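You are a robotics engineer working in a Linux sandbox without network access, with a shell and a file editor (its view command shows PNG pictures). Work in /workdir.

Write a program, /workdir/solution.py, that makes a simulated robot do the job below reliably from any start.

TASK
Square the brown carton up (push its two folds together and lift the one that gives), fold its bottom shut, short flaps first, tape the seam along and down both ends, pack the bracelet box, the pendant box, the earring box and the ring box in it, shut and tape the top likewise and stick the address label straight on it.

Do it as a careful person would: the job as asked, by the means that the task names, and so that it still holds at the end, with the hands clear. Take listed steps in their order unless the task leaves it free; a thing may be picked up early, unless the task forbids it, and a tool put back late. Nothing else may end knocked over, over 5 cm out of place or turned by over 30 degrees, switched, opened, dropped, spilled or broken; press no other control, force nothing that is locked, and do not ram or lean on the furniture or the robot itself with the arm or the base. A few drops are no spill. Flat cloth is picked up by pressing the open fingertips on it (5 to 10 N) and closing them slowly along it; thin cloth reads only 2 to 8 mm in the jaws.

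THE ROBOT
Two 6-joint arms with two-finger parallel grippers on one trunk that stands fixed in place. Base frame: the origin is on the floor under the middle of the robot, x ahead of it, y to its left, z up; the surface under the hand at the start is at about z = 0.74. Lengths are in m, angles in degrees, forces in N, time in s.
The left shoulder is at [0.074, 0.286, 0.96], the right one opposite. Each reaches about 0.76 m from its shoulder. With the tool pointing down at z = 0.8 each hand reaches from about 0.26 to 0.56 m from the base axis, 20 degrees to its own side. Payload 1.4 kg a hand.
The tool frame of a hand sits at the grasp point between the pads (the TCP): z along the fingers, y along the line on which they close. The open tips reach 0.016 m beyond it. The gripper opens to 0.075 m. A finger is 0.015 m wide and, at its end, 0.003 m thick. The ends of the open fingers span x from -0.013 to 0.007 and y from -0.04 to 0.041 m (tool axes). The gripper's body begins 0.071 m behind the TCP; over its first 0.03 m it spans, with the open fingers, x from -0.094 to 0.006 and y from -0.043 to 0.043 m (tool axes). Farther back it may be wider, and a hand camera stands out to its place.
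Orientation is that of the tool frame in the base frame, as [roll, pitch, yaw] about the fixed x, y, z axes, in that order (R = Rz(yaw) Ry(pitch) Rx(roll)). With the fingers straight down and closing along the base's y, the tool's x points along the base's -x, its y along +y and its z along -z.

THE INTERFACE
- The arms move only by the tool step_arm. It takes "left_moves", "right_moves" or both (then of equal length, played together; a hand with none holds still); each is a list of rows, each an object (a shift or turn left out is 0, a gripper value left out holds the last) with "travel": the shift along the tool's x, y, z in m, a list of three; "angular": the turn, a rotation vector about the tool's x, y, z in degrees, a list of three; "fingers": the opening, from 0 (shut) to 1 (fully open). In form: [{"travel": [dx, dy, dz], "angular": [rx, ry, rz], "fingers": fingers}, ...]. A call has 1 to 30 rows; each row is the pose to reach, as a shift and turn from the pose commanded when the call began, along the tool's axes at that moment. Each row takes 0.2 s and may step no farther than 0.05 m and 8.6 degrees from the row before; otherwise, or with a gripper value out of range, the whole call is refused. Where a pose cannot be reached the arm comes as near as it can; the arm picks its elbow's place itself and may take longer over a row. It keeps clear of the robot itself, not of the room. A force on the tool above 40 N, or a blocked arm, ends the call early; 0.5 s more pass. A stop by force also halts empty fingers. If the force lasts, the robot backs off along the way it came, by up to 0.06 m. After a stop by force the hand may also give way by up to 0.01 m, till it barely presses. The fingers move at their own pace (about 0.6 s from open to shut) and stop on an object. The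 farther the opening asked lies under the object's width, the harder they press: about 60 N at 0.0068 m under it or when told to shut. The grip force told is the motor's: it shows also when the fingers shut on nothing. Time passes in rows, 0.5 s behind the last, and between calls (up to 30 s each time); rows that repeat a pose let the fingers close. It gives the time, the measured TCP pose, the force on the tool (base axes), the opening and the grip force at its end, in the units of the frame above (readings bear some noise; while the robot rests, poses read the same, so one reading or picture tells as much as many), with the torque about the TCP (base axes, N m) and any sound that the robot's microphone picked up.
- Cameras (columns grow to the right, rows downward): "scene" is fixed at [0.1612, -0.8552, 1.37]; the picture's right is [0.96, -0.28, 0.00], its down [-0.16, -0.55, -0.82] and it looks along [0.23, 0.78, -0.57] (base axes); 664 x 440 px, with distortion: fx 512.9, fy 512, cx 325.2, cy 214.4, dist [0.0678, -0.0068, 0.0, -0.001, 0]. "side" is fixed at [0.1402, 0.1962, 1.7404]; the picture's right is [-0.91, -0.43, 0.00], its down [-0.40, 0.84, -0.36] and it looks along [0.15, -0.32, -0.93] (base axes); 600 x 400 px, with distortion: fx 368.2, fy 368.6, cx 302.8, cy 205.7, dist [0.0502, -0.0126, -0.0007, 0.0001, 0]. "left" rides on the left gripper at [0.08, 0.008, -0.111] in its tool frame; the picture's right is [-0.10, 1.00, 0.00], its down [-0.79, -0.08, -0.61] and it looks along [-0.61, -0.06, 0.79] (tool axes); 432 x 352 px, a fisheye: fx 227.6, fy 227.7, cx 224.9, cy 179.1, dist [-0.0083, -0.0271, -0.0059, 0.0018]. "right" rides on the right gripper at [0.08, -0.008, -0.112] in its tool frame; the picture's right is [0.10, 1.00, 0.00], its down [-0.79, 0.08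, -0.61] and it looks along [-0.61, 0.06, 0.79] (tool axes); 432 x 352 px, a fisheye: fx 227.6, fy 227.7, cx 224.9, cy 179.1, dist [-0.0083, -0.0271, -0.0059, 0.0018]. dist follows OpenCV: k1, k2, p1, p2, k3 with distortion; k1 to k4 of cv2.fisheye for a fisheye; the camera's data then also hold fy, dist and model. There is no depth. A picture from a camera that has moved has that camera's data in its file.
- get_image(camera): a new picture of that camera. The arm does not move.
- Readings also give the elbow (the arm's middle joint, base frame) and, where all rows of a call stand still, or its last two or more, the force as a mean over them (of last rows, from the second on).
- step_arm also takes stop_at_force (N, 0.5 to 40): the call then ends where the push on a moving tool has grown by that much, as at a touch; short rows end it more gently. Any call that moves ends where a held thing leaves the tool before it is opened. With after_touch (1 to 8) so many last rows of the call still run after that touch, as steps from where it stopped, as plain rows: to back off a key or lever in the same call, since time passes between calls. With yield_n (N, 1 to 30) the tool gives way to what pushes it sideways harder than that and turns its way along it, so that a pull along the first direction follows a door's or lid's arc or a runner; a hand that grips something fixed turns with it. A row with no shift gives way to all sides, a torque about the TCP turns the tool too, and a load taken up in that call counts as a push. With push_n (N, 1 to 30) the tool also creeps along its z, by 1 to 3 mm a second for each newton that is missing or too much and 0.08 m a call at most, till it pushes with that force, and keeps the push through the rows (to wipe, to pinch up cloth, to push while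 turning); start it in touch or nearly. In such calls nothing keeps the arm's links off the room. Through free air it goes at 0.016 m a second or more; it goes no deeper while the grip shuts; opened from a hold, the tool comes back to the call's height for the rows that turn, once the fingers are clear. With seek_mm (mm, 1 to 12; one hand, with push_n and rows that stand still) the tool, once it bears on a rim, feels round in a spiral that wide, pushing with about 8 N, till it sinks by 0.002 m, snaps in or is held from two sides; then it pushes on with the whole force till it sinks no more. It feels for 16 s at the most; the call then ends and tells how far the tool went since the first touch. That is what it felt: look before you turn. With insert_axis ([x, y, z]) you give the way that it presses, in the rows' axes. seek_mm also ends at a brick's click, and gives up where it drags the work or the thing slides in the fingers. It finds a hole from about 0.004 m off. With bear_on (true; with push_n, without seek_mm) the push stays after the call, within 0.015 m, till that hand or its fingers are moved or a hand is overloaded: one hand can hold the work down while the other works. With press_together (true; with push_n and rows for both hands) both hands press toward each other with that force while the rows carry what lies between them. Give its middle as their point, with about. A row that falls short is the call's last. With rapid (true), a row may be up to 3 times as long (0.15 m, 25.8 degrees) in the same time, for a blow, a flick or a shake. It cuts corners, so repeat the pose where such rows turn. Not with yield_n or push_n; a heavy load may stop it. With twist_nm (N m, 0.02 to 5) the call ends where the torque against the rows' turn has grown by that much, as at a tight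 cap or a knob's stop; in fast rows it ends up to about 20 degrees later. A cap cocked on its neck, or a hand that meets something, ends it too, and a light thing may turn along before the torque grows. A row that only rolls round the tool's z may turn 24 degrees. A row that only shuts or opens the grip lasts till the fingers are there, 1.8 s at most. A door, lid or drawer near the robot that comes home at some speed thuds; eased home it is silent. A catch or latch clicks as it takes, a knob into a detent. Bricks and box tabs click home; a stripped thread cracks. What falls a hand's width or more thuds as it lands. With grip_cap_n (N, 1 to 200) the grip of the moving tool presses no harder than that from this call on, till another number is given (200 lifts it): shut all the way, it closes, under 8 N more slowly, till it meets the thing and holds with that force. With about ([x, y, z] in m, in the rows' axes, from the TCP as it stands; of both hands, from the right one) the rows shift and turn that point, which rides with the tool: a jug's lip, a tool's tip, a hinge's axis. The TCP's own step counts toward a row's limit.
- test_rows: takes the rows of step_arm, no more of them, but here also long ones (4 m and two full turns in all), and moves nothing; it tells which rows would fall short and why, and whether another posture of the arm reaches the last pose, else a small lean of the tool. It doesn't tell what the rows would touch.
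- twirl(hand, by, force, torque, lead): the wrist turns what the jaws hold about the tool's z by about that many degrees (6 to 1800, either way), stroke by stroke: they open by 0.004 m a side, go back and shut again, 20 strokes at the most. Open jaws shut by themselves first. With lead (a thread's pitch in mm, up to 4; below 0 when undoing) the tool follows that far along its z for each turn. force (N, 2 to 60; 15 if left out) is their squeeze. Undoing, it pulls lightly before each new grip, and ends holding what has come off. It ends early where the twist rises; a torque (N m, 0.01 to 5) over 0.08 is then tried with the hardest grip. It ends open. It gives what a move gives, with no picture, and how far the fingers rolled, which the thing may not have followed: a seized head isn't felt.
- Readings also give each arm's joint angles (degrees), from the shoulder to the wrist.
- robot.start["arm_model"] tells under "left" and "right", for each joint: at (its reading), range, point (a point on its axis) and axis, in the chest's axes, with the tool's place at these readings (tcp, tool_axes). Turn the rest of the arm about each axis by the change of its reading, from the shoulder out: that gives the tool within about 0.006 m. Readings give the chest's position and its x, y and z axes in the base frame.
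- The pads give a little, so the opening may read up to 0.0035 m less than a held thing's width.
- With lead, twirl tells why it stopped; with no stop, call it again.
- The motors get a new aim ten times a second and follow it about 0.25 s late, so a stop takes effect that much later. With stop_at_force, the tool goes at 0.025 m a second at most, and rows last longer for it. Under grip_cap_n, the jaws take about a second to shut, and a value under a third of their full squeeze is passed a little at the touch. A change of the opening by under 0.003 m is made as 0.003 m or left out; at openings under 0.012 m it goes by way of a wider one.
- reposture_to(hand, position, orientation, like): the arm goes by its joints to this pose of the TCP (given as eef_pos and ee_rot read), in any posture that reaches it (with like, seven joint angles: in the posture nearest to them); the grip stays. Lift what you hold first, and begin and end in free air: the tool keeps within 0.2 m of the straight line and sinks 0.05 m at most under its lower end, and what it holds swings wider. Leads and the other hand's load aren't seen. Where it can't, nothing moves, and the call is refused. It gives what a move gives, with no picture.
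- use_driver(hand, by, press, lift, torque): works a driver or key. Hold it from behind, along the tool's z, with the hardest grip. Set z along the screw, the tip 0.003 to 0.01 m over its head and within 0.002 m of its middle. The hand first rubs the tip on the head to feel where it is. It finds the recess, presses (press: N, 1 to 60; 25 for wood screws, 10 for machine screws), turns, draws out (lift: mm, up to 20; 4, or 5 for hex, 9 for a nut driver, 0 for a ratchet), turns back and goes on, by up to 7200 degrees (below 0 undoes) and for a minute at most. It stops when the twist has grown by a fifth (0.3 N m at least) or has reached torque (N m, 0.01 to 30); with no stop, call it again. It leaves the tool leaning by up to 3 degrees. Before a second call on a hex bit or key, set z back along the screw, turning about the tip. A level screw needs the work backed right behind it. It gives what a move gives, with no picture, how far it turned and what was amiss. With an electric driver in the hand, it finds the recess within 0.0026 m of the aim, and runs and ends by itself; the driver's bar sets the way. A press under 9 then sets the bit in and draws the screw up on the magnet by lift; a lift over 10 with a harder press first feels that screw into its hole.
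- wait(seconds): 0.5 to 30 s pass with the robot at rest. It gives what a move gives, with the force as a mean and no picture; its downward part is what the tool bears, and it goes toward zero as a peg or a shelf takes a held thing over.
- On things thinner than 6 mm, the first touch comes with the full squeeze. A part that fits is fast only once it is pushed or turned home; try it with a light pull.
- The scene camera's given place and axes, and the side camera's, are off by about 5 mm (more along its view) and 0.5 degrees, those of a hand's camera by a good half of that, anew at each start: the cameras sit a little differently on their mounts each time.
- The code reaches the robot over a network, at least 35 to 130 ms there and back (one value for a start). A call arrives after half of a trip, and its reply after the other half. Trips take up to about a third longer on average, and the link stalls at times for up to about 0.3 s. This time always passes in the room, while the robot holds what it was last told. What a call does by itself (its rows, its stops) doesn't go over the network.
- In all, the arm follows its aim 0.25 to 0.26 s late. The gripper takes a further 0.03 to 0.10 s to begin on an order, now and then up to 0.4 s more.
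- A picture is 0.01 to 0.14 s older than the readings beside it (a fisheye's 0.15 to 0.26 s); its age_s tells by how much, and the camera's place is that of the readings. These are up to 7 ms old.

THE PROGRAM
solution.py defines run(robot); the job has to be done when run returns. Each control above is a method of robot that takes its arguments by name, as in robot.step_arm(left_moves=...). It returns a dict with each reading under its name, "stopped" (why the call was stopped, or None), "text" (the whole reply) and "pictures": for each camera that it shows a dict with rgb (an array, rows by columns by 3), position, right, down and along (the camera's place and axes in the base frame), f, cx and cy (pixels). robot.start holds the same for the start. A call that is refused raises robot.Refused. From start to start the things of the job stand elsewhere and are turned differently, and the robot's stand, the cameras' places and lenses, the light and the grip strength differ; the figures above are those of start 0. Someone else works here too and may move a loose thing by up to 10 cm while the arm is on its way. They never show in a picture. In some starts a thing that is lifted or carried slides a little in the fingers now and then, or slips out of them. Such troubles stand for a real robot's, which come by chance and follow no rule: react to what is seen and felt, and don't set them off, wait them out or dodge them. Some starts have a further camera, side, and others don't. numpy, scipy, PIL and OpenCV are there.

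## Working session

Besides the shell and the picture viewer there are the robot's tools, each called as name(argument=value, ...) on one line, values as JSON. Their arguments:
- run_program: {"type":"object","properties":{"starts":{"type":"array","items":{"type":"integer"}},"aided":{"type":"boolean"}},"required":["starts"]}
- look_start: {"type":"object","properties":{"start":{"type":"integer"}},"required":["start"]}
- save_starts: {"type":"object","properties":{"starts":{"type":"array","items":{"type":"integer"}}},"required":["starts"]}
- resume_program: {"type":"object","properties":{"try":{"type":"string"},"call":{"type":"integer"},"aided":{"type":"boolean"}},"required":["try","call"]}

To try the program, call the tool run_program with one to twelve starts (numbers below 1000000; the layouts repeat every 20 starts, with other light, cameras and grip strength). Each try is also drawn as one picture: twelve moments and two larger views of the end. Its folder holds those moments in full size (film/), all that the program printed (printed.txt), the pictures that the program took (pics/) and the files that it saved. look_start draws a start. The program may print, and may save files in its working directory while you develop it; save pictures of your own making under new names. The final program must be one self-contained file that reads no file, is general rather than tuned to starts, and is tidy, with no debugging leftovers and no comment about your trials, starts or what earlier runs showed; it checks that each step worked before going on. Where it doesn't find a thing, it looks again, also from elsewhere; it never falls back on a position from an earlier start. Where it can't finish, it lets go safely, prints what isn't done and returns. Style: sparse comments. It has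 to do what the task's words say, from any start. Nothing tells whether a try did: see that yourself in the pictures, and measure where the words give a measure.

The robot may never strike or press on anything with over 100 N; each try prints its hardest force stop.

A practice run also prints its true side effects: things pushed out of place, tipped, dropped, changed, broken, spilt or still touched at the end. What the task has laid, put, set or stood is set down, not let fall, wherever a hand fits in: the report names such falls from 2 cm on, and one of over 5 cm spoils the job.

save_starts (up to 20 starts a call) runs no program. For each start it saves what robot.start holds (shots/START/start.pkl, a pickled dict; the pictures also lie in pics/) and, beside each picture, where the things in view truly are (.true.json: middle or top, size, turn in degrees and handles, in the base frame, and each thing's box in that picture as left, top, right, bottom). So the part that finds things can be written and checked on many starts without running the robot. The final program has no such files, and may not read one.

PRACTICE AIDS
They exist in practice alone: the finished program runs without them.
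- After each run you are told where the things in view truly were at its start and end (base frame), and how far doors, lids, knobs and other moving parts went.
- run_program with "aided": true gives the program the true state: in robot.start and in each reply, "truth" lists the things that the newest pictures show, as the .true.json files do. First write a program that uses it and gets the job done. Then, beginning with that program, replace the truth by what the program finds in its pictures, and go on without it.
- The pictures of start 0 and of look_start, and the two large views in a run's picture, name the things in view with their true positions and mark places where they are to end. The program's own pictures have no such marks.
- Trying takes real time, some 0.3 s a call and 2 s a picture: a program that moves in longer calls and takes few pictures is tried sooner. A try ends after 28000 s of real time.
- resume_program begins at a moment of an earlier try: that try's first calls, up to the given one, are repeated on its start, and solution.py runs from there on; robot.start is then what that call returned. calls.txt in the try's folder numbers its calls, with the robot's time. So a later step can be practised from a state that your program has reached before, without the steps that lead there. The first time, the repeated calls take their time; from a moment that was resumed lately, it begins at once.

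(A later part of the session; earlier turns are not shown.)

```bash
cd /workdir; cat src/base.py src/arms.py
```

```text
import numpy as np
import cv2
from scipy.optimize import least_squares
from scipy.spatial.transform import Rotation as Rot

TABLE = 0.74
X, Y, Z = np.eye(3)
HANDS = ('left', 'right')
STIFFNESS = np.array([95.0, 95.0, 95.0, 29.0, 14.0, 13.0])
PLAY = np.array([0.15, 0.1, 0.0, 0.2, 0.3, 0.35])
DRAG = np.array([[0.5, 0.97, 0.87, 0.93, 0.9, 0.85], [0.45, 1.25, 1.17, 1.0, 0.87, 0.75]])


class Failed(Exception):
    pass


def vec(*a):
    return np.array(a, float)


def unit(v):
    return np.asarray(v, float) / np.linalg.norm(v)


def turn(axis, deg):
    return Rot.from_rotvec(unit(axis) * np.radians(deg)).as_matrix()


def rotvec(R):
    return Rot.from_matrix(R).as_rotvec(degrees=True)


def wrap(a, period=360.0):
    return (a + period / 2) % period - period / 2


def frame(R=np.eye(3), p=(0, 0, 0)):
    T = np.eye(4)
    T[:3, :3], T[:3, 3] = R, p
    return T


def inv(T):
    return frame(T[:3, :3].T, -T[:3, :3].T @ T[:3, 3])


def at(T, pts):
    return np.asarray(pts, float) @ T[:3, :3].T + T[:3, 3]


def shifted(T, d):
    return frame(T[:3, :3], T[:3, 3] + d)


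def tool(p, z, x):
    """Tool pose with the fingers along z and the camera side towards x."""
    z = unit(z)
    x = unit(np.asarray(x, float) - z * np.dot(x, z))
    return frame(np.column_stack([x, np.cross(z, x), z]), p)


def down(p, yaw=0.0):
    return tool(p, -Z, turn(Z, yaw) @ -X)


def blend(A, B, s):
    w = Rot.from_matrix(A[:3, :3].T @ B[:3, :3]).as_rotvec()
    return frame(A[:3, :3] @ Rot.from_rotvec(w * s).as_matrix(), A[:3, 3] + s * (B[:3, 3] - A[:3, 3]))


def apart(A, B):
    return np.linalg.norm(A[:3, 3] - B[:3, 3]), np.linalg.norm(rotvec(A[:3, :3].T @ B[:3, :3]))


class Kinematics:
    JOINTS = [0, 1, 3, 4, 5, 6]

    def __init__(self, model, chest):
        pick = lambda key: np.array(model[key], float)[self.JOINTS]
        self.q0, self.limits = pick('at'), pick('range')
        self.points = pick('point') + chest
        self.axes = np.array([unit(a) for a in pick('axis')])
        axes = Rot.from_matrix(np.array(model['tool_axes']).T).as_matrix()
        self.tcp = frame(axes, np.array(model['tcp']) + chest)
        self.cross = [np.cross(np.eye(3), a) for a in self.axes]
        level = vec(0, 0, 90, 0, 90, 0)
        p, T = self.joint_places(level), self.forward(level)
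        self.shoulder, self.upper, self.fore, self.neck = p[1] - p[0], p[2, 2] - p[1, 2], p[3] - p[2], p[4, 0] - p[3, 0]
        self.hand = (T[:3, 3] - p[3] - self.neck * X) @ T[:3, :3]

    def chain(self, q):
        T, links = np.eye(4), []
        for K, p, a in zip(self.cross, self.points, np.radians(q - self.q0)):
            R = np.eye(3) + np.sin(a) * K + (1 - np.cos(a)) * K @ K
            T = T @ frame(R, p - R @ p)
            links.append(T)
        return links

    def forward(self, q):
        return self.chain(q)[-1] @ self.tcp

    def joint_places(self, q):
        return np.array([at(L, p) for L, p in zip(self.chain(q), self.points)])

    def jacobian(self, q):
        links = self.chain(q)
        T = links[-1] @ self.tcp
        axes = np.array([L[:3, :3] @ a for L, a in zip(links, self.axes)])
        points = np.array([at(L, p) for L, p in zip(links, self.points)])
        return T, np.vstack([np.cross(axes, T[:3, 3] - points).T, axes.T])

    def solve(self, T, offset=0.0):
        """Joint angles for poses (any leading shape), and how many degrees are left to the nearest joint limit."""
        x, z = T[..., :3, 0], T[..., :3, 2]
        wrist = T[..., :3, 3] - self.hand[0] * x - self.hand[2] * z - self.points[0]
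        bearing = np.arctan2(wrist[..., 1], wrist[..., 0])
        c, s = np.cos(bearing), np.sin(bearing)
        out, across = c * z[..., 0] + s * z[..., 1], c * z[..., 1] - s * z[..., 0]
        pitch, yaw = np.arctan2(-z[..., 2], out), np.arcsin(np.clip(across, -1, 1))
        up = np.stack([c * np.sin(pitch), s * np.sin(pitch), np.cos(pitch)], -1)
        roll = np.arctan2((T[..., :3, 1] * up).sum(-1), -(x * up).sum(-1))
        r = np.hypot(wrist[..., 0], wrist[..., 1]) - self.neck * np.cos(pitch) - self.shoulder[0]
        h = wrist[..., 2] + self.neck * np.sin(pitch) - self.shoulder[2]
        a, b = self.upper, np.hypot(self.fore[0], self.fore[2])
        stretch = (r * r + h * h - a * a - b * b) / (2 * a * b)
        bend = np.arccos(np.clip(stretch, -1, 1))
        lean = np.arctan2(r, h) - np.arctan2(b * np.sin(bend), a + b * np.cos(bend))
        elbow = bend + np.arctan2(self.fore[2], self.fore[0])
        side = self.axes[0, 2]
        q = np.degrees(np.stack([side * bearing, lean, elbow, pitch - lean - elbow + np.pi / 2,
                                 np.pi / 2 - side * yaw, side * roll], -1))
        room = np.minimum(q - offset - self.limits[:, 0], self.limits[:, 1] - q + offset).min(-1)
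        return q, np.minimum(room, (0.96 - stretch) * 100)


class View:
    """One picture with its camera model; T is the camera's pose (right, down, along)."""

    def __init__(self, pic):
        self.rgb = np.ascontiguousarray(pic['rgb'])
        R = np.column_stack([pic['right'], pic['down'], pic['along']])
        self.T = frame(Rot.from_matrix(R).as_matrix(), pic['position'])
        self.f = vec(pic['f'], pic.get('fy', pic['f']))
        self.c = vec(pic['cx'], pic['cy'])
        self.dist = np.array(pic.get('dist', np.zeros(5)), float)
        self.fisheye = pic.get('model') == 'fisheye'

    def project(self, pts, T=None):
        p = at(inv(self.T if T is None else T), pts)
        k = self.dist
        if self.fisheye:
            r = np.maximum(np.hypot(p[..., 0], p[..., 1]), 1e-9)
            t = np.minimum(np.arctan2(r, p[..., 2]), 1.35)
            s = t * t
            xy = p[..., :2] * (t * (1 + s * (k[0] + s * (k[1] + s * (k[2] + s * k[3])))) / r)[..., None]
        else:
            x, y = (p[..., i] / np.maximum(p[..., 2], 1e-3) for i in (0, 1))
            s = np.minimum(x * x + y * y, 2.0)
            g = 1 + s * (k[0] + s * (k[1] + s * k[4]))
            xy = np.stack([x * g + 2 * k[2] * x * y + k[3] * (s + 2 * x * x),
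                           y * g + 2 * k[3] * x * y + k[2] * (s + 2 * y * y)], -1)
        return xy * self.f + self.c

    def rays(self, px):
        xy = ((np.asarray(px, float) - self.c) / self.f).reshape(-1, 1, 2)
        undo = cv2.fisheye.undistortPoints if self.fisheye else cv2.undistortPoints
        xy = undo(xy, np.eye(3), self.dist).reshape(-1, 2)
        d = np.column_stack([xy, np.ones(len(xy))]) @ self.T[:3, :3].T
        return d / np.linalg.norm(d, axis=1, keepdims=True)

    def on_level(self, px, z):
        d = self.rays(px)
        return self.T[:3, 3] + d * ((z - self.T[2, 3]) / d[:, 2:])

class Arms:
    """Moves the hands by true poses, making up for the joints' offsets, friction and softness."""

    def __init__(self, robot):
        self.robot, self.reply = robot, robot.start
        start = robot.start
        self.kin = {h: Kinematics(start['arm_model'][h], vec(*start['chest position'])) for h in HANDS}
        self.offset = {h: np.zeros(6) for h in HANDS}
        self.mount = {h: inv(self.read(h)) @ View(start['pictures'][h]).T for h in HANDS}
        self.fixed = {c: View(p).T for c, p in start['pictures'].items() if c not in HANDS}
        self.given = {**self.mount, **self.fixed}
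        self.drag = {h: DRAG.copy() for h in HANDS}
        self.heading = {h: np.zeros(6) for h in HANDS}
        self.load = dict.fromkeys(HANDS, (0.0, Z))
        self.sent, self.aim, self.push, self.trim = {}, {}, {}, {}
        for hand in HANDS:
            self.rest(hand)

    def rest(self, hand):
        self.sent[hand] = self.read(hand)
        self.aim[hand] = self.joints(hand)
        self.push[hand] = np.zeros(6)
        self.trim[hand] = np.zeros(6)

    def read(self, hand):
        R = Rot.from_euler('xyz', self.reply[hand + '_ee_rot'], degrees=True).as_matrix()
        return frame(R, self.reply[hand + '_eef_pos'])

    def motors(self, hand):
        return np.array(self.reply[hand + '_joint angles'])[Kinematics.JOINTS]

    def joints(self, hand):
        return self.motors(hand) + self.offset[hand] - PLAY * self.heading[hand]

    def pose(self, hand):
        return self.kin[hand].forward(self.joints(hand))

    def told(self, hand):
        return self.kin[hand].forward(self.aim[hand])

    def width(self, hand):
        return self.reply[hand + '_grip_width']

    def force(self, hand):
        return vec(*self.reply[hand + '_ft_force'])

    def look(self, camera):
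        view = View(self.robot.get_image(camera=camera)['pictures'][camera])
        view.name = camera
        view.T = self.pose(camera) @ self.mount[camera] if camera in HANDS else self.fixed[camera]
        view.hands = {h: (self.joints(h), self.width(h)) for h in HANDS}
        return view

    def wait(self, seconds=0.5):
        self.reply = self.robot.wait(seconds=seconds)

    def solve(self, hand, goal):
        return self.kin[hand].solve(goal, self.offset[hand])

    def commands(self, hand, path, push):
        """For each point of a joint path: the point, the joints' headings and the pose to ask of the motors."""
        kin, heading, reached, out = self.kin[hand], self.heading[hand], self.joints(hand), []
        for i, q in enumerate(path):
            moving = np.abs(q - reached) > 0.15
            heading, reached = np.where(moving, np.sign(q - reached), heading), np.where(moving, q, reached)
            self.trim[hand] = self.trim[hand] * np.exp(-np.abs(q - (path[i - 1] if i else self.aim[hand])).max() / 25)
            wrench = self.push[hand] + (push - self.push[hand]) * (i + 1) / len(path)
            T, J = kin.jacobian(q)
            weight, centre = self.load[hand]
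            wrench = wrench + weight * np.r_[Z, np.cross(T[:3, :3] @ centre, Z)]
            motor = q - self.offset[hand] + self.trim[hand] + np.degrees(J.T @ wrench / STIFFNESS)
            motor += heading * (PLAY + np.where(heading > 0, *self.drag[hand]))
            out.append((q, heading, kin.forward(np.clip(motor, kin.limits[:, 0] + 0.5, kin.limits[:, 1] - 0.5))))
        self.push[hand] = push
        return out

    def play(self, paths, fingers=None, push=None, **options):
        """Runs lists of joint angles, one a row; returns why the motion stopped, or None."""
        n = max(len(p) for p in paths.values())
        push = {h: np.r_[push[h], 0, 0, 0][:6] if push and h in push else self.push[h] for h in paths}
        plan = {h: self.commands(h, p + p[-1:] * (n - len(p)), push[h]) for h, p in paths.items()}
        rows, last = [], dict(self.sent)
        for i in range(n):
            parts = 1 + int(max(max(apart(last[h], plan[h][i][2]) / vec(0.048, 8.2)) for h in paths))
            rows += [{h: (*plan[h][i][:2], blend(last[h], plan[h][i][2], (k + 1) / parts)) for h in paths}
                     for k in range(parts)]
            last = {h: plan[h][i][2] for h in paths}
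        while rows:
            count = len(rows) if len(rows) <= 30 else min(30, len(rows) - 6)
            count = next((i for i in range(1, count) for h in paths if apart(self.sent[h], rows[i][h][2])[1] > 160), count)
            now, rows = rows[:count], rows[count:]
            moves = {}
            for hand in paths:
                steps = [inv(self.sent[hand]) @ row[hand][2] for row in now]
                moves[hand + '_moves'] = [{'travel': D[:3, 3].tolist(), 'angular': rotvec(D[:3, :3]).tolist()}
                                          for D in steps]
                if fingers and hand in fingers:
                    moves[hand + '_moves'][0]['fingers'] = float(np.clip(fingers[hand] / 0.075, 0, 1))
            self.reply = self.robot.step_arm(**moves, **options)
            for hand in paths:
                self.aim[hand], self.heading[hand], self.sent[hand] = now[-1][hand]
            stop = self.reply['stopped'] or next((k for k in self.reply if 'out of reach' in k), None)
            if stop:
                for hand in paths:
                    self.rest(hand)
                return stop
        return None

    def learn(self, hand, rate=0.25):
        """Refines the joints' friction from where a move through free air has ended."""
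        error = np.clip((self.aim[hand] - self.joints(hand)) * self.heading[hand], -0.6, 0.6)
        self.drag[hand] += rate * error * np.array([self.heading[hand] > 0, self.heading[hand] < 0])

    def correct(self, *hands):
        """Carries what the last move through free air fell short by into the following moves."""
        for hand in hands:
            self.trim[hand] = self.trim[hand] + 0.8 * np.clip(self.aim[hand] - self.joints(hand), -2, 2)

    def go(self, speed=0.2, spin=35.0, fingers=None, hold=0, **options):
        """Moves one or both hands through waypoints, side by side, at speed (m/s) and spin (deg/s)."""
        ways = {h: options.pop(h) for h in HANDS if h in options}
        ways = {h: [self.told(h)] + (list(w) if isinstance(w, list) else [w]) for h, w in ways.items()}
        legs = max(len(w) for w in ways.values()) - 1
        ways = {h: w + w[-1:] * (legs + 1 - len(w)) for h, w in ways.items()}
        cost = [max(max(apart(w[i], w[i + 1]) / vec(speed, spin)) for w in ways.values()) / 0.2 + 1e-6
                for i in range(legs)]
        ends = np.r_[0, np.cumsum(cost)]
        marks = np.interp(np.linspace(0, ends[-1], int(np.ceil(ends[-1])) + 1)[1:], ends, np.arange(legs + 1))
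        index = np.minimum(marks.astype(int), legs - 1)
        paths = {}
        for hand, w in ways.items():
            path, room = self.solve(hand, np.array([blend(w[i], w[i + 1], s - i) for i, s in zip(index, marks)]))
            if room.min() < 0:
                print('MISS', hand, round(room.min(), 1), np.round(path[room.argmin()]))
            paths[hand] = list(path) + [path[-1]] * hold
        if fingers is not None and not isinstance(fingers, dict):
            fingers = dict.fromkeys(ways, fingers)
        return self.play(paths, fingers, **options)

    def swing(self, rate=40.0, fingers=None, hold=0, **goals):
        """Moves straight in joint space to joint angles, or through a list of them."""
        paths = {}
        for hand, way in goals.items():
            path = [self.aim[hand]]
            for q in way if isinstance(way, list) else [way]:
                n = 1 + int(np.abs((q - path[-1]) * vec(1.3, 1.3, 1, 1, 1, 0.8)).max() / rate / 0.2)
                path += list(np.linspace(path[-1], q, n + 1)[1:])
            paths[hand] = path[1:] + path[-1:] * hold
        if fingers is not None and not isinstance(fingers, dict):
            fingers = dict.fromkeys(goals, fingers)
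        return self.play(paths, fingers)

    def grip(self, hand, opening, **options):
        return self.play({hand: [self.aim[hand]]}, {hand: opening}, **options)
```

```bash
cd /workdir; cat src/dev.py src/room.py src/survey.py; cat lib.py; cat mk.sh rep.sh show.py
```

```text
import pickle as _pk
np.set_printoptions(precision=4, suppress=True, linewidth=200)
CAM = {'right': frame(np.array([[0.10, 1.0, 0.0], [-0.79, 0.08, -0.61], [-0.61, 0.06, 0.79]]).T, (0.08, -0.008, -0.112)),
       'left': frame(np.array([[-0.10, 1.0, 0.0], [-0.79, -0.08, -0.61], [-0.61, -0.06, 0.79]]).T, (0.08, 0.008, -0.111))}
for _h in CAM: CAM[_h][:3, :3] = Rot.from_matrix(CAM[_h][:3, :3]).as_matrix()


def truth(A):
    return {t['name'].replace('brown carton ', ''): t for t in A.reply.get('truth', [])}


def st(A, tag='', hands=HANDS):
    s = f"[{A.reply['time']:.1f}] {tag} stop={A.reply['stopped']}"
    for h in hands:
        d = A.pose(h)[:3, 3] - A.told(h)[:3, 3]
        s += f" | {h[0]} p{np.round(A.pose(h)[:3,3],3)} lag{np.round(d*1000).astype(int)} {apart(A.pose(h),A.told(h))[1]:.1f}d F{np.round(A.force(h)).astype(int)} w{A.width(h)*1000:.1f}"
    for k in A.reply:
        if 'sound' in k or 'hear' in k or 'micro' in k: s += f" {k}:{A.reply[k]}"
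    print(s)


def look_pose(hand, target, dist, direction, up):
    """tool pose whose camera looks at target along direction"""
    a = unit(direction); d = unit(-np.asarray(up, float) + a * np.dot(up, a))
    return frame(np.column_stack([np.cross(d, a), d, a]), np.asarray(target) - a * dist) @ inv(CAM[hand])


def watchdog(seconds):
    import faulthandler
    faulthandler.dump_traceback_later(seconds, exit=True)


class Counted:
    def __init__(self, robot, calls=0):
        self._r, self.calls, self.start, self.Refused = robot, calls, robot.start, robot.Refused
    def __getattr__(self, name):
        f = getattr(self._r, name)
        def g(**kw):
            self.calls += 1
            r = f(**kw)
            if name != 'get_image':
                odd = [l for l in r['text'].split('\n') if not l.startswith(('time', 'left_', 'right_', 'chest', 'left joints', 'right joints', 'truth')) and l.strip()]
                if odd: print('   TEXT', self.calls, ' / '.join(odd)[:400])
            return r
        return g


def checkpoint(A, name, **extra):
    A.wait(0.5)
    d = {k: v for k, v in A.__dict__.items() if k not in ('robot', 'kin')}
    d['kin'] = {h: k.__dict__ for h, k in A.kin.items()}
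    _pk.dump((d, extra, A.robot.calls), open(f'ck_{name}.pkl', 'wb'))
    print('CHECKPOINT', name, 'call', A.robot.calls)


def restore(robot, run, name):
    import glob
    d, extra, calls = _pk.load(open(glob.glob(f'/workdir/runs/{run}*/ck_{name}.pkl')[0], 'rb'))
    A = Arms.__new__(Arms); A.__dict__.update(d); A.robot = Counted(robot, calls)
    A.kin = {}
    A.__dict__.setdefault('push', {h: np.zeros(6) for h in HANDS})
    A.__dict__.setdefault('trim', {h: np.zeros(6) for h in HANDS})
    A.__dict__.setdefault('load', dict.fromkeys(HANDS, (0.0, Z)))
    A.__dict__.setdefault('drag', {h: DRAG.copy() for h in HANDS})
    s0 = _pk.load(open('/workdir/shots/0/start.pkl', 'rb'))
    for h, k in d['kin'].items():
        A.kin[h] = Kinematics(s0['arm_model'][h], vec(0, 0, 0.96))
        if 'neck' in k: A.kin[h].__dict__.update(k)
    return A, extra


def angles(A):
    T = truth(A)
    s = ' '.join(f"{''.join(w[0] if w != 'back' else 'k' for w in n.split())}={t['now']:.0f}" for n, t in sorted(T.items()) if 'now' in t)
    c = T.get('brown carton')
    print('   ', s, '' if c is None else (c['centre'], c['yaw'], c['tilt']))


_LOG = open('log.txt', 'a', buffering=1) if '/runs/' in __import__('os').getcwd() else None
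def print(*a, **k):
    __import__('builtins').print(*a, **k, file=_LOG)


def flat_truth(A):
    T=truth(A); c=vec(*T['inside']['top']); yaw=T['inside']['yaw']
    c=c+turn(Z,yaw)@Y*0.042
    return on_table(c[0],c[1],yaw)


def tip(F, p, z, x):
    T = F @ tool(p, z, x)
    return shifted(T, -0.016 * T[:3, 2])


def snap(A, *cams):
    for c in cams or ('scene', 'side'):
        A.look(c)




def gun_truth(A):
    t = truth(A).get('red tape gun')
    print('    gun', None if t is None else {k: v for k, v in t.items() if k not in ('name', 'box')})

def skin(pieces, step=0.02):
    """Points along the edges of convex pieces."""
    pts = []
    for piece in pieces:
        for i, p in enumerate(piece):
            for j in (i ^ 1, i ^ 2, i ^ 4):
                if i < j:
                    pts += list(np.linspace(p, piece[j], 2 + int(np.linalg.norm(piece[j] - p) / step)))
    pts = np.array(pts)
    return pts[np.unique(np.round(pts / (0.5 * step)), axis=0, return_index=True)[1]]


def solid(T, *size):
    return inv(T), vec(*size) / 2


def gap_to(pts, solids):
    """Signed distance from points (any leading shape) to the nearest of some blocks."""
    gap = np.full(pts.shape[:-1], np.inf)
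    for T, half in solids:
        d = np.abs(at(T, pts)) - half
        gap = np.minimum(gap, np.linalg.norm(np.maximum(d, 0), axis=-1) + np.minimum(d.max(-1), 0))
    return gap


def carried(T, pts):
    return np.einsum('...ij,nj->...ni', T[..., :3, :3], pts) + T[..., None, :3, 3]


def arm_balls(kin, q):
    """Centres (any leading shape) and radii of balls round the forearm and the wrist."""
    q = np.radians(q)
    bearing, lean = kin.axes[0, 2] * q[..., 0], q[..., 1]
    fore, pitch = lean + q[..., 2] - np.pi / 2, lean + q[..., 2] + q[..., 3] - np.pi / 2
    out = np.stack([np.cos(bearing), np.sin(bearing), 0 * bearing], -1)
    along = lambda t: out * np.cos(t)[..., None] - Z * np.sin(t)[..., None]
    over = lambda t: along(t - np.pi / 2)
    shoulder = kin.points[0] + out * kin.shoulder[0] + Z * kin.shoulder[2]
    elbow = shoulder + kin.upper * over(lean)
    bend = elbow + kin.fore[0] * along(fore) + kin.fore[2] * over(fore)
    wrist = bend + kin.neck * along(pitch)
    centres = [shoulder + (elbow - shoulder) * s for s in (0.2, 0.6, 1)] + [bend - along(fore) * d for d in (0.16, 0.08, 0)]
    return np.stack(centres + [wrist, wrist + 0.05 * over(pitch)], -2), vec(0.045, 0.04, 0.05, 0.04, 0.035, 0.04, 0.035, 0.04)


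PLATFORM = solid(frame(p=(-0.04, 0, 0.43)), 0.4, 1.0, 0.86)
TABLETOP = solid(frame(p=(0.6, 0, TABLE - 0.05)), 1.0, 2.0, 0.1)
SKINS = {w: skin(hand_shape(w)) for w in (0.0, 0.025, 0.05, 0.075)}


def hand_skin(opening, behind=None):
    pts = SKINS[min(SKINS, key=lambda w: abs(w - opening))]
    return pts if behind is None else pts[pts[:, 2] < -behind]


def body(arms, hand, T, opening):
    """Points and radii that cover a hand at poses T together with its arm."""
    pts = carried(T, hand_skin(opening))
    centres, radii = arm_balls(arms.kin[hand], arms.solve(hand, T)[0])
    return np.concatenate([pts, centres], -2), np.r_[np.zeros(pts.shape[-2]), radii]


def between(a, b):
    """Least distance between two bodies, pose by pose."""
    d = np.linalg.norm(a[0][..., :, None, :] - b[0][..., None, :, :], axis=-1) - a[1][:, None] - b[1]
    return d.min((-1, -2))


def ease(arms, hand, T, opening, solids, work=(), behind=0.02):
    """How much room (m) poses leave: to joint limits, the robot's stand, solids, and, but for the fingertips, the work."""
    q, room = arms.solve(hand, T)
    centres, radii = arm_balls(arms.kin[hand], q)
    pts, rest = carried(T, hand_skin(opening)), carried(T, hand_skin(opening, behind))
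    gaps = [room / 500, gap_to(pts, [PLATFORM]).min(-1) - 0.015, gap_to(pts, solids).min(-1),
            gap_to(rest, [TABLETOP, *work]).min(-1),
            (gap_to(centres[..., 3:, :], [PLATFORM, TABLETOP, *solids, *work]) - radii[3:]).min(-1)]
    return np.min(gaps, axis=0)
PARK = {'left': vec(-15, 5, 100, 72, 90, 0), 'right': vec(-15, 5, 100, 72, 90, 0)}
HAND_POINTS = np.vstack(hand_shape(0.075))


def survey_postures(arms, hand, flat, count=7):
    """Varied postures, high above the table, from which the hand's camera sees the flat carton."""
    kin, side = arms.kin[hand], 1 if hand == 'left' else -1
    view = View(arms.robot.start['pictures'][hand])
    view.name, view.hands, view.T = hand, {hand: (None, 0.075)}, arms.mount[hand]
    hidden = robot_mask(arms, view)
    rim = at(flat, flat_outline()[0][::6])
    bearing = rim.mean(0) - kin.points[0]
    bearing = -side * np.degrees(np.arctan2(bearing[1], bearing[0]))
    rng, good = np.random.default_rng(0), []
    for _ in range(2500):
        q = rng.uniform((bearing - 35, -5, 50, 15, 50, -85), (bearing + 15, 55, 120, 82, 130, 85))
        T = kin.forward(q)
        pts = at(T, HAND_POINTS)
        if not 0.875 < pts[:, 2].min() < 0.97 or pts[:, 0].min() < 0.17 or pts[:, 0].max() > flat[0, 3] + 0.17:
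            continue
        u, v = view.project(rim, T @ arms.mount[hand]).astype(int).T
        inside = (u > 15) & (u < hidden.shape[1] - 15) & (v > 15) & (v < hidden.shape[0] - 15)
        seen = np.sum(~hidden[v[inside], u[inside]]) / len(rim)
        good.append((seen - 0.5 * np.linalg.norm(at(T, arms.mount[hand][:3, 3]) - rim.mean(0)), q))
    pool = np.array([q for _, q in sorted(good, key=lambda g: -g[0])[:max(count, len(good) // 5)]])
    chosen = [pool[0]]
    for _ in range(count - 1):
        gap = np.min([np.linalg.norm((pool - q) / vec(15, 20, 25, 20, 20, 50), axis=1) for q in chosen], axis=0)
        chosen.append(pool[gap.argmax()])
    return sorted(chosen, key=lambda q: q[5])


def survey(arms, flat):
    """Calibrates arms and cameras on the flat carton; returns its pose."""
    arms.swing(**PARK, fingers=0.075)
    views = [arms.look(camera) for camera in arms.fixed]
    for hand in HANDS:
        for q in survey_postures(arms, hand, flat):
            arms.swing(**{hand: q}, hold=1)
            views.append(arms.look(hand))
            arms.learn(hand)
        arms.swing(**{hand: PARK[hand]})
    images = [brownness(arms, view) for view in views]
    readings = [v.hands[v.name][0] - arms.offset[v.name] if v.name in HANDS else None for v in views]
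    pts, dirs = flat_outline()
    for reaches, least in (((30, 20, 12, 7, 4, 3), 0.6), ((12, 7, 4, 3), 0.5)):
        sightings = []
        for view, image, q in zip(views, images, readings):
            name = view.name
            view.T = arms.fixed[name] if q is None else arms.kin[name].forward(q + arms.offset[name]) @ arms.mount[name]
            T, information, share = locate_camera(view, image, at(flat, pts), dirs @ flat[:3, :3].T, reaches)
            print(name, round(share, 2), np.round(twist(T, view.T) * vec(1e3, 1e3, 1e3, 1, 1, 1), 1))
            if share > least and apart(T, view.T)[0] < 0.05:
                sightings.append((name, q, inv(flat) @ T, information))
        flat, misfit = calibrate(arms, sightings, flat)
        print('misfit', np.round(misfit, 1), '\noffset', arms.offset, '\nflat', flat[:3, 3], yaw_of(flat))
    return flat
import pickle, json, glob, os, sys
for _p in ('base','arms','vision','dev'): exec(open(f'/workdir/src/{_p}.py').read())
def start(i): return pickle.load(open(f'/workdir/shots/{i}/start.pkl','rb'))
def loadview(f):
    d=json.load(open(f[:-4]+'.json')); d['rgb']=cv2.imread(f)[:,:,::-1]; return View(d)
_s=start(0)
KIN={h:Kinematics(_s['arm_model'][h],vec(0,0,0.96)) for h in HANDS}
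def ik(h,T): return KIN[h].solve(T)
import builtins; P=builtins.print
def ortho(v,F,xr,yr,res=0.0005):
    xs=np.arange(xr[0],xr[1],res); ys=np.arange(yr[1],yr[0],-res)
    g=np.stack(np.meshgrid(xs,ys),-1); g=np.concatenate([g,g[...,:1]*0],-1)
    px=v.project(at(F,g)).astype(np.float32)
    im=cv2.remap(v.rgb[:,:,::-1].copy(),px[...,0],px[...,1],cv2.INTER_CUBIC)
    return np.clip((im/max(np.percentile(im,97),1)*0.92)**0.7*255,0,255).astype(np.uint8)
def grid(im,xr,yr,res=0.0005,step=0.02):
    o=im.copy()
    for x in np.arange(np.ceil(xr[0]/step)*step,xr[1],step):
        c=int(round((x-xr[0])/res)); cv2.line(o,(c,0),(c,im.shape[0]),(255,255,0),1); cv2.putText(im,f'{x*100:.0f}',(c+2,12),0,0.4,(0,255,255)); cv2.putText(o,f'{x*100:.0f}',(c+2,12),0,0.4,(0,255,255))
    for y in np.arange(np.ceil(yr[0]/step)*step,yr[1],step):
        r=int(round((yr[1]-y)/res)); cv2.line(o,(0,r),(im.shape[1],r),(255,255,0),1); cv2.putText(im,f'{y*100:.0f}',(2,r-2),0,0.4,(0,255,255)); cv2.putText(o,f'{y*100:.0f}',(2,r-2),0,0.4,(0,255,255))
    return cv2.addWeighted(im,0.75,o,0.25,0)
def tile(ims,cols,name='a'):
    H=max(i.shape[0] for i in ims);W=max(i.shape[1] for i in ims)
    ims=[np.pad(i,((0,H-i.shape[0]),(0,W-i.shape[1]),(0,0))) for i in ims]
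    while len(ims)%cols: ims.append(ims[0]*0)
    cv2.imwrite(f'/workdir/v/{name}.png',np.vstack([np.hstack(ims[r:r+cols]) for r in range(0,len(ims),cols)]))
def things(i):
    T={}
    for f in glob.glob(f'/workdir/shots/{i}/pics/*.true.json'):
        for t in json.load(open(f))['things']: T[t['name'].replace('brown carton ','')]=t
    return T
#!/bin/bash
# mk.sh part... : concatenates src parts into solution.py
cd /workdir; : > solution.py
for p in "$@"; do cat src/$p.py >> solution.py; echo >> solution.py; done
python3 -m py_compile solution.py
#!/bin/bash
D=$(/workdir/last.sh); date; echo $D; cat $D/log.txt | cut -c1-260; tail -5 $D/printed.txt; ls $D/pics/*.png | xargs -n1 basename | sed 's/.png//' | tr '\n' ' '
#!/usr/bin/env python3
"""show.py out scale cols file[:x0,y0,x1,y1] ... -> v/out.png"""
import sys, cv2, numpy as np, os
out, scale, cols = sys.argv[1], float(sys.argv[2]), int(sys.argv[3])
ims=[]
for a in sys.argv[4:]:
    f,_,c=a.partition(':')
    im=cv2.imread(f)
    if im is None: print('missing',f); continue
    if c:
        x0,y0,x1,y1=map(int,c.split(',')); im=im[y0:y1,x0:x1]
    g=np.percentile(im,97)
    im=np.clip((im/ max(g,1)*0.92)**0.75*255,0,255).astype(np.uint8)
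    im=cv2.resize(im,None,fx=scale,fy=scale,interpolation=cv2.INTER_CUBIC if scale>1 else cv2.INTER_AREA)
    cv2.putText(im,os.path.basename(f)[:-4],(3,14),0,0.5,(0,255,255),1)
    ims.append(im)
H=max(i.shape[0] for i in ims);W=max(i.shape[1] for i in ims)
ims=[np.pad(i,((0,H-i.shape[0]),(0,W-i.shape[1]),(0,0))) for i in ims]
while len(ims)%cols: ims.append(ims[0]*0)
cv2.imwrite(f'/workdir/v/{out}.png',np.vstack([np.hstack(ims[r:r+cols]) for r in range(0,len(ims),cols)]))
```

```bash
cd /workdir; cat src/vision.py; sed -n '/^def run/,$p' runs/027_start17/solution.py; echo -------; sed -n '/^def run/,$p' runs/028_start17/solution.py; echo ------; sed -n '/^def run/,$p' runs/026_start17/solution.py
```

```text
def bilinear(image, px):
    m = px.astype(np.float32)
    return cv2.remap(image, m[..., 0], m[..., 1], cv2.INTER_LINEAR, borderMode=cv2.BORDER_CONSTANT, borderValue=np.nan)


def nudge(T, d):
    """T shifted by d[:3] (m) and turned by d[3:] (degrees) about its own origin."""
    return frame(Rot.from_rotvec(d[3:], degrees=True).as_matrix() @ T[:3, :3], T[:3, 3] + d[:3])


def block(x, y, z):
    return np.array([(a, b, c) for a in x for b in y for c in z], float)


def hand_shape(opening):
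    """Convex pieces of a hand in its tool frame."""
    pieces = [block((-0.094, 0.007), (-0.045, 0.045), (-0.1, -0.071)),
              block((-0.075, -0.014), (-0.03, 0.03), (-0.21, -0.1)),
              block((0.068, 0.103), (-0.02, 0.02), (-0.142, -0.105)),
              block((-0.015, 0.07), (-0.012, 0.012), (-0.145, -0.125))]
    for side in (-1, 1):
        y = lambda thick: side * (opening / 2 + vec(0, thick))
        pieces.append(np.vstack([block((-0.006, 0.007), y(0.003), (0.016,)), block((-0.056, 0.007), y(0.028), (-0.05,))]))
        pieces.append(block((-0.094, 0.007), side * (opening / 2 + vec(-0.015, 0.028)), (-0.072, -0.05)))
    return pieces


def silhouette(view, pieces, grow=0):
    mask = np.zeros(view.rgb.shape[:2], np.uint8)
    for piece in pieces:
        s = np.linspace(0, 1, 5)[:, None, None, None]
        pts = (s * piece[:, None] + (1 - s) * piece[None]).reshape(-1, 3)
        local = at(inv(view.T), pts)
        pts = pts[local[:, 2] > 0.25 * np.linalg.norm(local, axis=1)]
        if len(pts) > 2:
            cv2.fillConvexPoly(mask, cv2.convexHull(np.round(view.project(pts)).astype(np.int32)), 1)
    return cv2.dilate(mask, np.ones((2 * grow + 1,) * 2, np.uint8)) > 0


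def robot_mask(arms, view):
    """Pixels that the robot hides, or that lie outside a fisheye's circle."""
    pieces = []
    for hand, (q, opening) in view.hands.items():
        kin = arms.kin[hand]
        if hand == view.name:
            shape = hand_shape(opening)
            pieces += [at(view.T @ inv(arms.mount[hand]), p) for p in shape[:2] + shape[4:]]
            continue
        pieces += [at(kin.forward(q), p) for p in hand_shape(opening)]
        joints = kin.joint_places(q)
        cube = block(*[(-0.042, 0.042)] * 3)
        pieces += [np.vstack([a + cube, b + cube]) for a, b in zip(joints, joints[1:])]
    mask = silhouette(view, pieces, 4)
    if view.fisheye:
        v, u = np.indices(mask.shape)
        mask |= np.hypot((u - view.c[0]) / view.f[0], (v - view.c[1]) / view.f[1]) > 0.97
    return mask


def brownness(arms, view):
    rgb = cv2.GaussianBlur(view.rgb.astype(np.float32), (0, 0), 0.6)
    image = rgb[..., 0] - rgb[..., 2]
    image[robot_mask(arms, view)] = np.nan
    return image


def samples(segments, step=0.006):
    pts, dirs = [], []
    for p, q in np.asarray(segments, float):
        n = max(1, int(np.linalg.norm(q - p) / step))
        pts.append(p + np.outer((np.arange(n) + 0.5) / n, q - p))
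        dirs.append(np.tile(unit(q - p), (n, 1)))
    return np.vstack(pts), np.vstack(dirs)


def find_edges(image, px, normals, reach):
    """Where the image falls most steeply along each normal, and by how much."""
    s = np.arange(-reach - 1, reach + 1.01, 0.5)
    profile = bilinear(image, px[:, None] + normals[:, None] * s[None, :, None])
    fall = np.nan_to_num(profile[:, :-4] - profile[:, 4:])
    k, i = np.clip(fall.argmax(1), 1, fall.shape[1] - 2), np.arange(len(px))
    a, b, c = fall[i, k - 1], fall[i, k], fall[i, k + 1]
    shift = s[k + 2] + 0.25 * np.clip((a - c) / np.minimum(a - 2 * b + c, -1e-6), -2, 2)
    return px + normals * shift[:, None], b * (a != 0) * (c != 0)


def locate_camera(view, image, pts, dirs, reaches=(30, 20, 12, 7, 4, 3)):
    """Corrects a camera's pose from a known anticlockwise outline; returns it, its information and the share found."""
    d, scale = np.zeros(6), vec(0.02, 0.02, 0.02, 5, 5, 5)
    for reach in reaches:
        px = view.project(pts, nudge(view.T, d))
        t = view.project(pts + 0.001 * dirs, nudge(view.T, d)) - px
        normals = np.column_stack([-t[:, 1], t[:, 0]]) / np.linalg.norm(t, axis=1, keepdims=True)
        found, strength = find_edges(image, px, normals, reach)
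        ok = strength > max(3, 0.3 * np.percentile(strength, 80))
        miss = lambda d: np.r_[((view.project(pts[ok], nudge(view.T, d)) - found[ok]) * normals[ok]).sum(1), 0.5 * d / scale]
        fit = least_squares(miss, d, loss='soft_l1' if reach > 7 else 'cauchy', f_scale=max(reach / 8, 0.5),
                            x_scale=scale, max_nfev=15)
        d = fit.x
    return nudge(view.T, d), fit.jac.T @ fit.jac, np.sum(np.abs(fit.fun[:-6]) < 1) / len(pts)


def flat_outline():
    corners = [(-0.0975, -0.119), (0.2385, -0.119), (0.2385, -0.05), (0.2415, -0.046), (0.2415, 0.046), (0.2385, 0.05),
               (0.2385, 0.119), (-0.0975, 0.119), (-0.0975, 0.05), (-0.1005, 0.044), (-0.1005, -0.044), (-0.0975, -0.05)]
    segments = [((*p, 0), (*q, 0)) for p, q in zip(corners, corners[1:] + corners[:1]) if np.hypot(*np.subtract(p, q)) > 0.02]
    pts, dirs = samples(segments)
    pts[:, 2] = np.interp(pts[:, 0], (-0.1, 0.04), (0.0065, 0.0115))
    return pts, dirs


def on_table(x, y, yaw):
    return frame(turn(Z, yaw), (x, y, TABLE))


def yaw_of(T):
    return np.degrees(np.arctan2(T[1, 0], T[0, 0]))


def twist(A, B):
    return np.r_[A[:3, 3] - B[:3, 3], rotvec(A[:3, :3] @ B[:3, :3].T)]


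def calibrate(arms, sightings, flat):
    """Joint offsets, camera places and the flat carton's pose that best explain the cameras' poses relative to it."""
    names = list(HANDS) + list(arms.fixed)
    spread = np.r_[0.05, 0.05, 10, [0.7, 0.7, 0.7, 3, 3, 3] * 2, [0.002] * 3 + [0.3] * 3, [0.002] * 3 + [0.3] * 3,
                   ([0.005] * 3 + [0.5] * 3) * len(arms.fixed)]
    weights = []
    for name, q, _, information in sightings:
        noise = np.linalg.inv(information) * 2 + np.diag(vec(0.001, 0.001, 0.001, 0.1, 0.1, 0.1) ** 2)
        if name in HANDS:
            T, J = arms.kin[name].jacobian(q)
            J[:3] += np.cross(J[3:].T, T[:3, :3] @ arms.mount[name][:3, 3]).T
            J[:3] *= np.pi / 180
            noise += J @ np.diag(vec(0.1, 0.15, 0.15, 0.3, 0.3, 0.5) ** 2) @ J.T
        weights.append(np.linalg.cholesky(np.linalg.inv(noise)).T)

    def unpack(x):
        x = x * spread
        cameras = {n: nudge(arms.given[n], x[15 + 6 * i:21 + 6 * i]) for i, n in enumerate(names)}
        return on_table(*(x[:3] + (*flat[:2, 3], yaw_of(flat)))), dict(left=x[3:9], right=x[9:15]), cameras

    def miss(x):
        carton, offset, cameras = unpack(x)
        errors = []
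        for (name, q, seen, _), W in zip(sightings, weights):
            T = arms.kin[name].forward(q + offset[name]) @ cameras[name] if name in HANDS else cameras[name]
            errors.append(W @ twist(T, carton @ seen))
        return np.r_[np.concatenate(errors), x]

    rough = least_squares(miss, np.zeros(len(spread)), loss='soft_l1', f_scale=2.0, max_nfev=6)
    fit = least_squares(miss, rough.x, loss='cauchy', f_scale=3.0, max_nfev=20)
    flat, offset, cameras = unpack(fit.x)
    for hand in HANDS:
        arms.aim[hand] = arms.aim[hand] + offset[hand] - arms.offset[hand]
        arms.offset[hand], arms.mount[hand] = offset[hand], cameras[hand]
    arms.fixed = {c: cameras[c] for c in arms.fixed}
    return flat, np.sqrt((fit.fun[:6 * len(sightings)].reshape(-1, 6) ** 2).mean(1))

def run(robot):
    watchdog(900)
    A,e=restore(robot,'026_start17','cal'); F=e['F']
    TL=tool((0,0,0),(0.3,0.42,-1),(-1,0.15,0)); cl=CORN[np.argmax(at(TL,CORN)@vec(0,1,-0.5))]
    L=lambda a,b,z,T=TL: F@shifted(T,vec(a,b,z)-at(T,cl))
    def where(tag):
        p=at(inv(F)@A.pose('left'),cl); st(A,tag); print('      corner',np.round(p*1000,1)); return p
    R=lambda a,z,b=-0.1: tip(F,(a,b,z),(-0.5,0.1,-1),-Y)
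    def C(t,r=0.132,o=0.003):
        b=-0.095; o=np.interp(t,(40,90),(0.0,0.005)); r=np.interp(t,(40,90),(0.126,0.115)); t=np.radians(t)
        return R(0.1+r*np.cos(t)+o*np.sin(t),0.003+r*np.sin(t)-o*np.cos(t),b)
    A.go(left=L(0.0,-0.135,0.16),right=R(0.255,0.16),fingers=0)
    A.go(left=L(0.0,-0.135,0.03),right=R(0.255,0.03),hold=1); where('above')
    A.go(left=L(0.0,-0.135,-0.002),right=R(0.25,0.002),speed=0.03,hold=1); z0=where('down')[2]-0.002
    line=lambda s: L(0.0,-0.1175+s*0.9,z0+0.007-s*0.3)
    A.go(left=line(-0.035),speed=0.05,hold=1); where('start')
    A.go(left=line(-0.012),speed=0.03,hold=1); where('mid'); A.correct('left')
    A.go(left=line(0.008),speed=0.02,hold=1); p=where('adv'); angles(A)
    A.go(left=L(0.0,-0.107,z0),speed=0.02,hold=1); p=where('land'); angles(A)
    A.go(left=L(0.0,p[1],z0+0.002),speed=0.02,hold=2,push=dict(left=-Z*12)); p=where('press'); angles(A)
    snap(A,'left'); shift=p[1]+0.116; print('shift',shift); F0=F; F=F@frame(p=(0,shift,0))
    A.go(right=R(0.228,0.003,-0.095),speed=0.02,hold=1); st(A,'touch'); angles(A)
    for t in (8,20):
        A.go(right=C(t),speed=0.03,hold=1); st(A,f't{t}'); angles(A)
    checkpoint(A,'sq',F=F)
    last=20
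    for top in (90,105,115,125,135):
        A.go(right=[C(t) for t in range(last,top+1,4)],speed=0.08,hold=1); snap(A,'side'); A.wait(); st(A,f't{top}',['right']); angles(A)
        last=max(top-75,20)
        A.go(right=[C(t) for t in range(top,last-1,-5)],speed=0.08,hold=1); snap(A,'scene'); A.wait(); angles(A)

-------
def run(robot):
    watchdog(900)
    A,e=restore(robot,'027_start17','sq'); F=e['F']
    TL=tool((0,0,0),(0.3,0.42,-1),(-1,0.15,0)); cl=CORN[np.argmax(at(TL,CORN)@vec(0,1,-0.5))]
    R=lambda a,z,b=-0.095: tip(F,(a,b,z),(-0.5,0.1,-1),-Y)
    def C(t):
        o=np.interp(t,(40,90),(0.0,0.005)); r=np.interp(t,(40,90),(0.13,0.115)); t=np.radians(t)
        return R(0.1+r*np.cos(t)+o*np.sin(t),0.003+r*np.sin(t)-o*np.cos(t))
    T=A.told('left'); p=at(T,cl); N=F@tool((0,0,0),(0.3,0.8,-1),(-1,0.15,0))
    A.go(left=shifted(N,p-at(N,cl)),spin=15,hold=1); st(A,'lean'); angles(A)
    last=20
    for top in (70,100,115,125,135):
        A.go(right=[C(t) for t in range(last,top+1,5)],speed=0.08,hold=1); snap(A,'side'); A.wait(); st(A,f't{top}',['right']); angles(A)
        A.go(right=[C(t) for t in range(top,24,-5)],speed=0.1,hold=1); snap(A,'scene'); A.wait(); angles(A); last=25
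    checkpoint(A,'over',F=F)

------
def run(robot):
    watchdog(900)
    A=Arms(Counted(robot)); F=survey(A,flat_truth(A)); checkpoint(A,'cal',F=F); print('true',flat_truth(A)[:3,3])
    TL=tool((0,0,0),(0.3,0.42,-1),(-1,0.15,0)); cl=CORN[np.argmax(at(TL,CORN)@vec(0,1,-0.5))]
    L=lambda a,b,z,T=TL: F@shifted(T,vec(a,b,z)-at(T,cl))
    def where(tag):
        p=at(inv(F)@A.pose('left'),cl); st(A,tag); print('      corner',np.round(p*1000,1)); return p
    R=lambda a,z,b=-0.1: tip(F,(a,b,z),(-0.5,0.1,-1),-Y)
    def C(t,r=0.132,o=0.003):
        b=np.interp(t,(10,40),(-0.1,-0.03)); o=np.interp(t,(40,90),(0.003,0.01)); r=np.interp(t,(40,90),(0.134,0.12)); t=np.radians(t)
        return R(0.1+r*np.cos(t)+o*np.sin(t),0.003+r*np.sin(t)-o*np.cos(t),b)
    A.go(left=L(0.0,-0.135,0.16),right=R(0.255,0.16),fingers=0)
    A.go(left=L(0.0,-0.135,0.03),right=R(0.255,0.03),hold=1); where('above')
    A.go(left=L(0.0,-0.135,-0.002),right=R(0.25,0.002),speed=0.03,hold=1); z0=where('down')[2]-0.002
    line=lambda s: L(0.0,-0.1175+s*0.9,z0+0.007-s*0.3)
    A.go(left=line(-0.035),speed=0.05,hold=1); where('start')
    A.go(left=line(-0.012),speed=0.03,hold=1); where('mid'); A.correct('left')
    A.go(left=line(0.008),speed=0.02,hold=1); p=where('adv'); angles(A)
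    A.go(left=L(0.0,-0.107,z0),speed=0.02,hold=1); p=where('land'); angles(A)
    A.go(left=L(0.0,p[1],z0+0.002),speed=0.02,hold=2,push=dict(left=-Z*12)); p=where('press'); angles(A)
    snap(A,'left'); shift=p[1]+0.116; print('shift',shift); F0=F; F=F@frame(p=(0,shift,0))
    A.go(right=R(0.236,0.003),speed=0.02,hold=1); st(A,'touch'); angles(A)
    for t in (8,20):
        A.go(right=C(t),speed=0.03,hold=1); st(A,f't{t}'); angles(A)
    checkpoint(A,'sq',F=F)
    last=20
    for top in (60,90,105,115,122,129):
        A.go(right=[C(t) for t in range(last,top+1,4)],speed=0.08,hold=1); snap(A,'side'); A.wait(); st(A,f't{top}',['right']); angles(A)
        last=max(top-65,10)
        A.go(right=[C(t) for t in range(top,last-1,-5)],speed=0.08,hold=1); snap(A,'scene'); A.wait(); angles(A)
```

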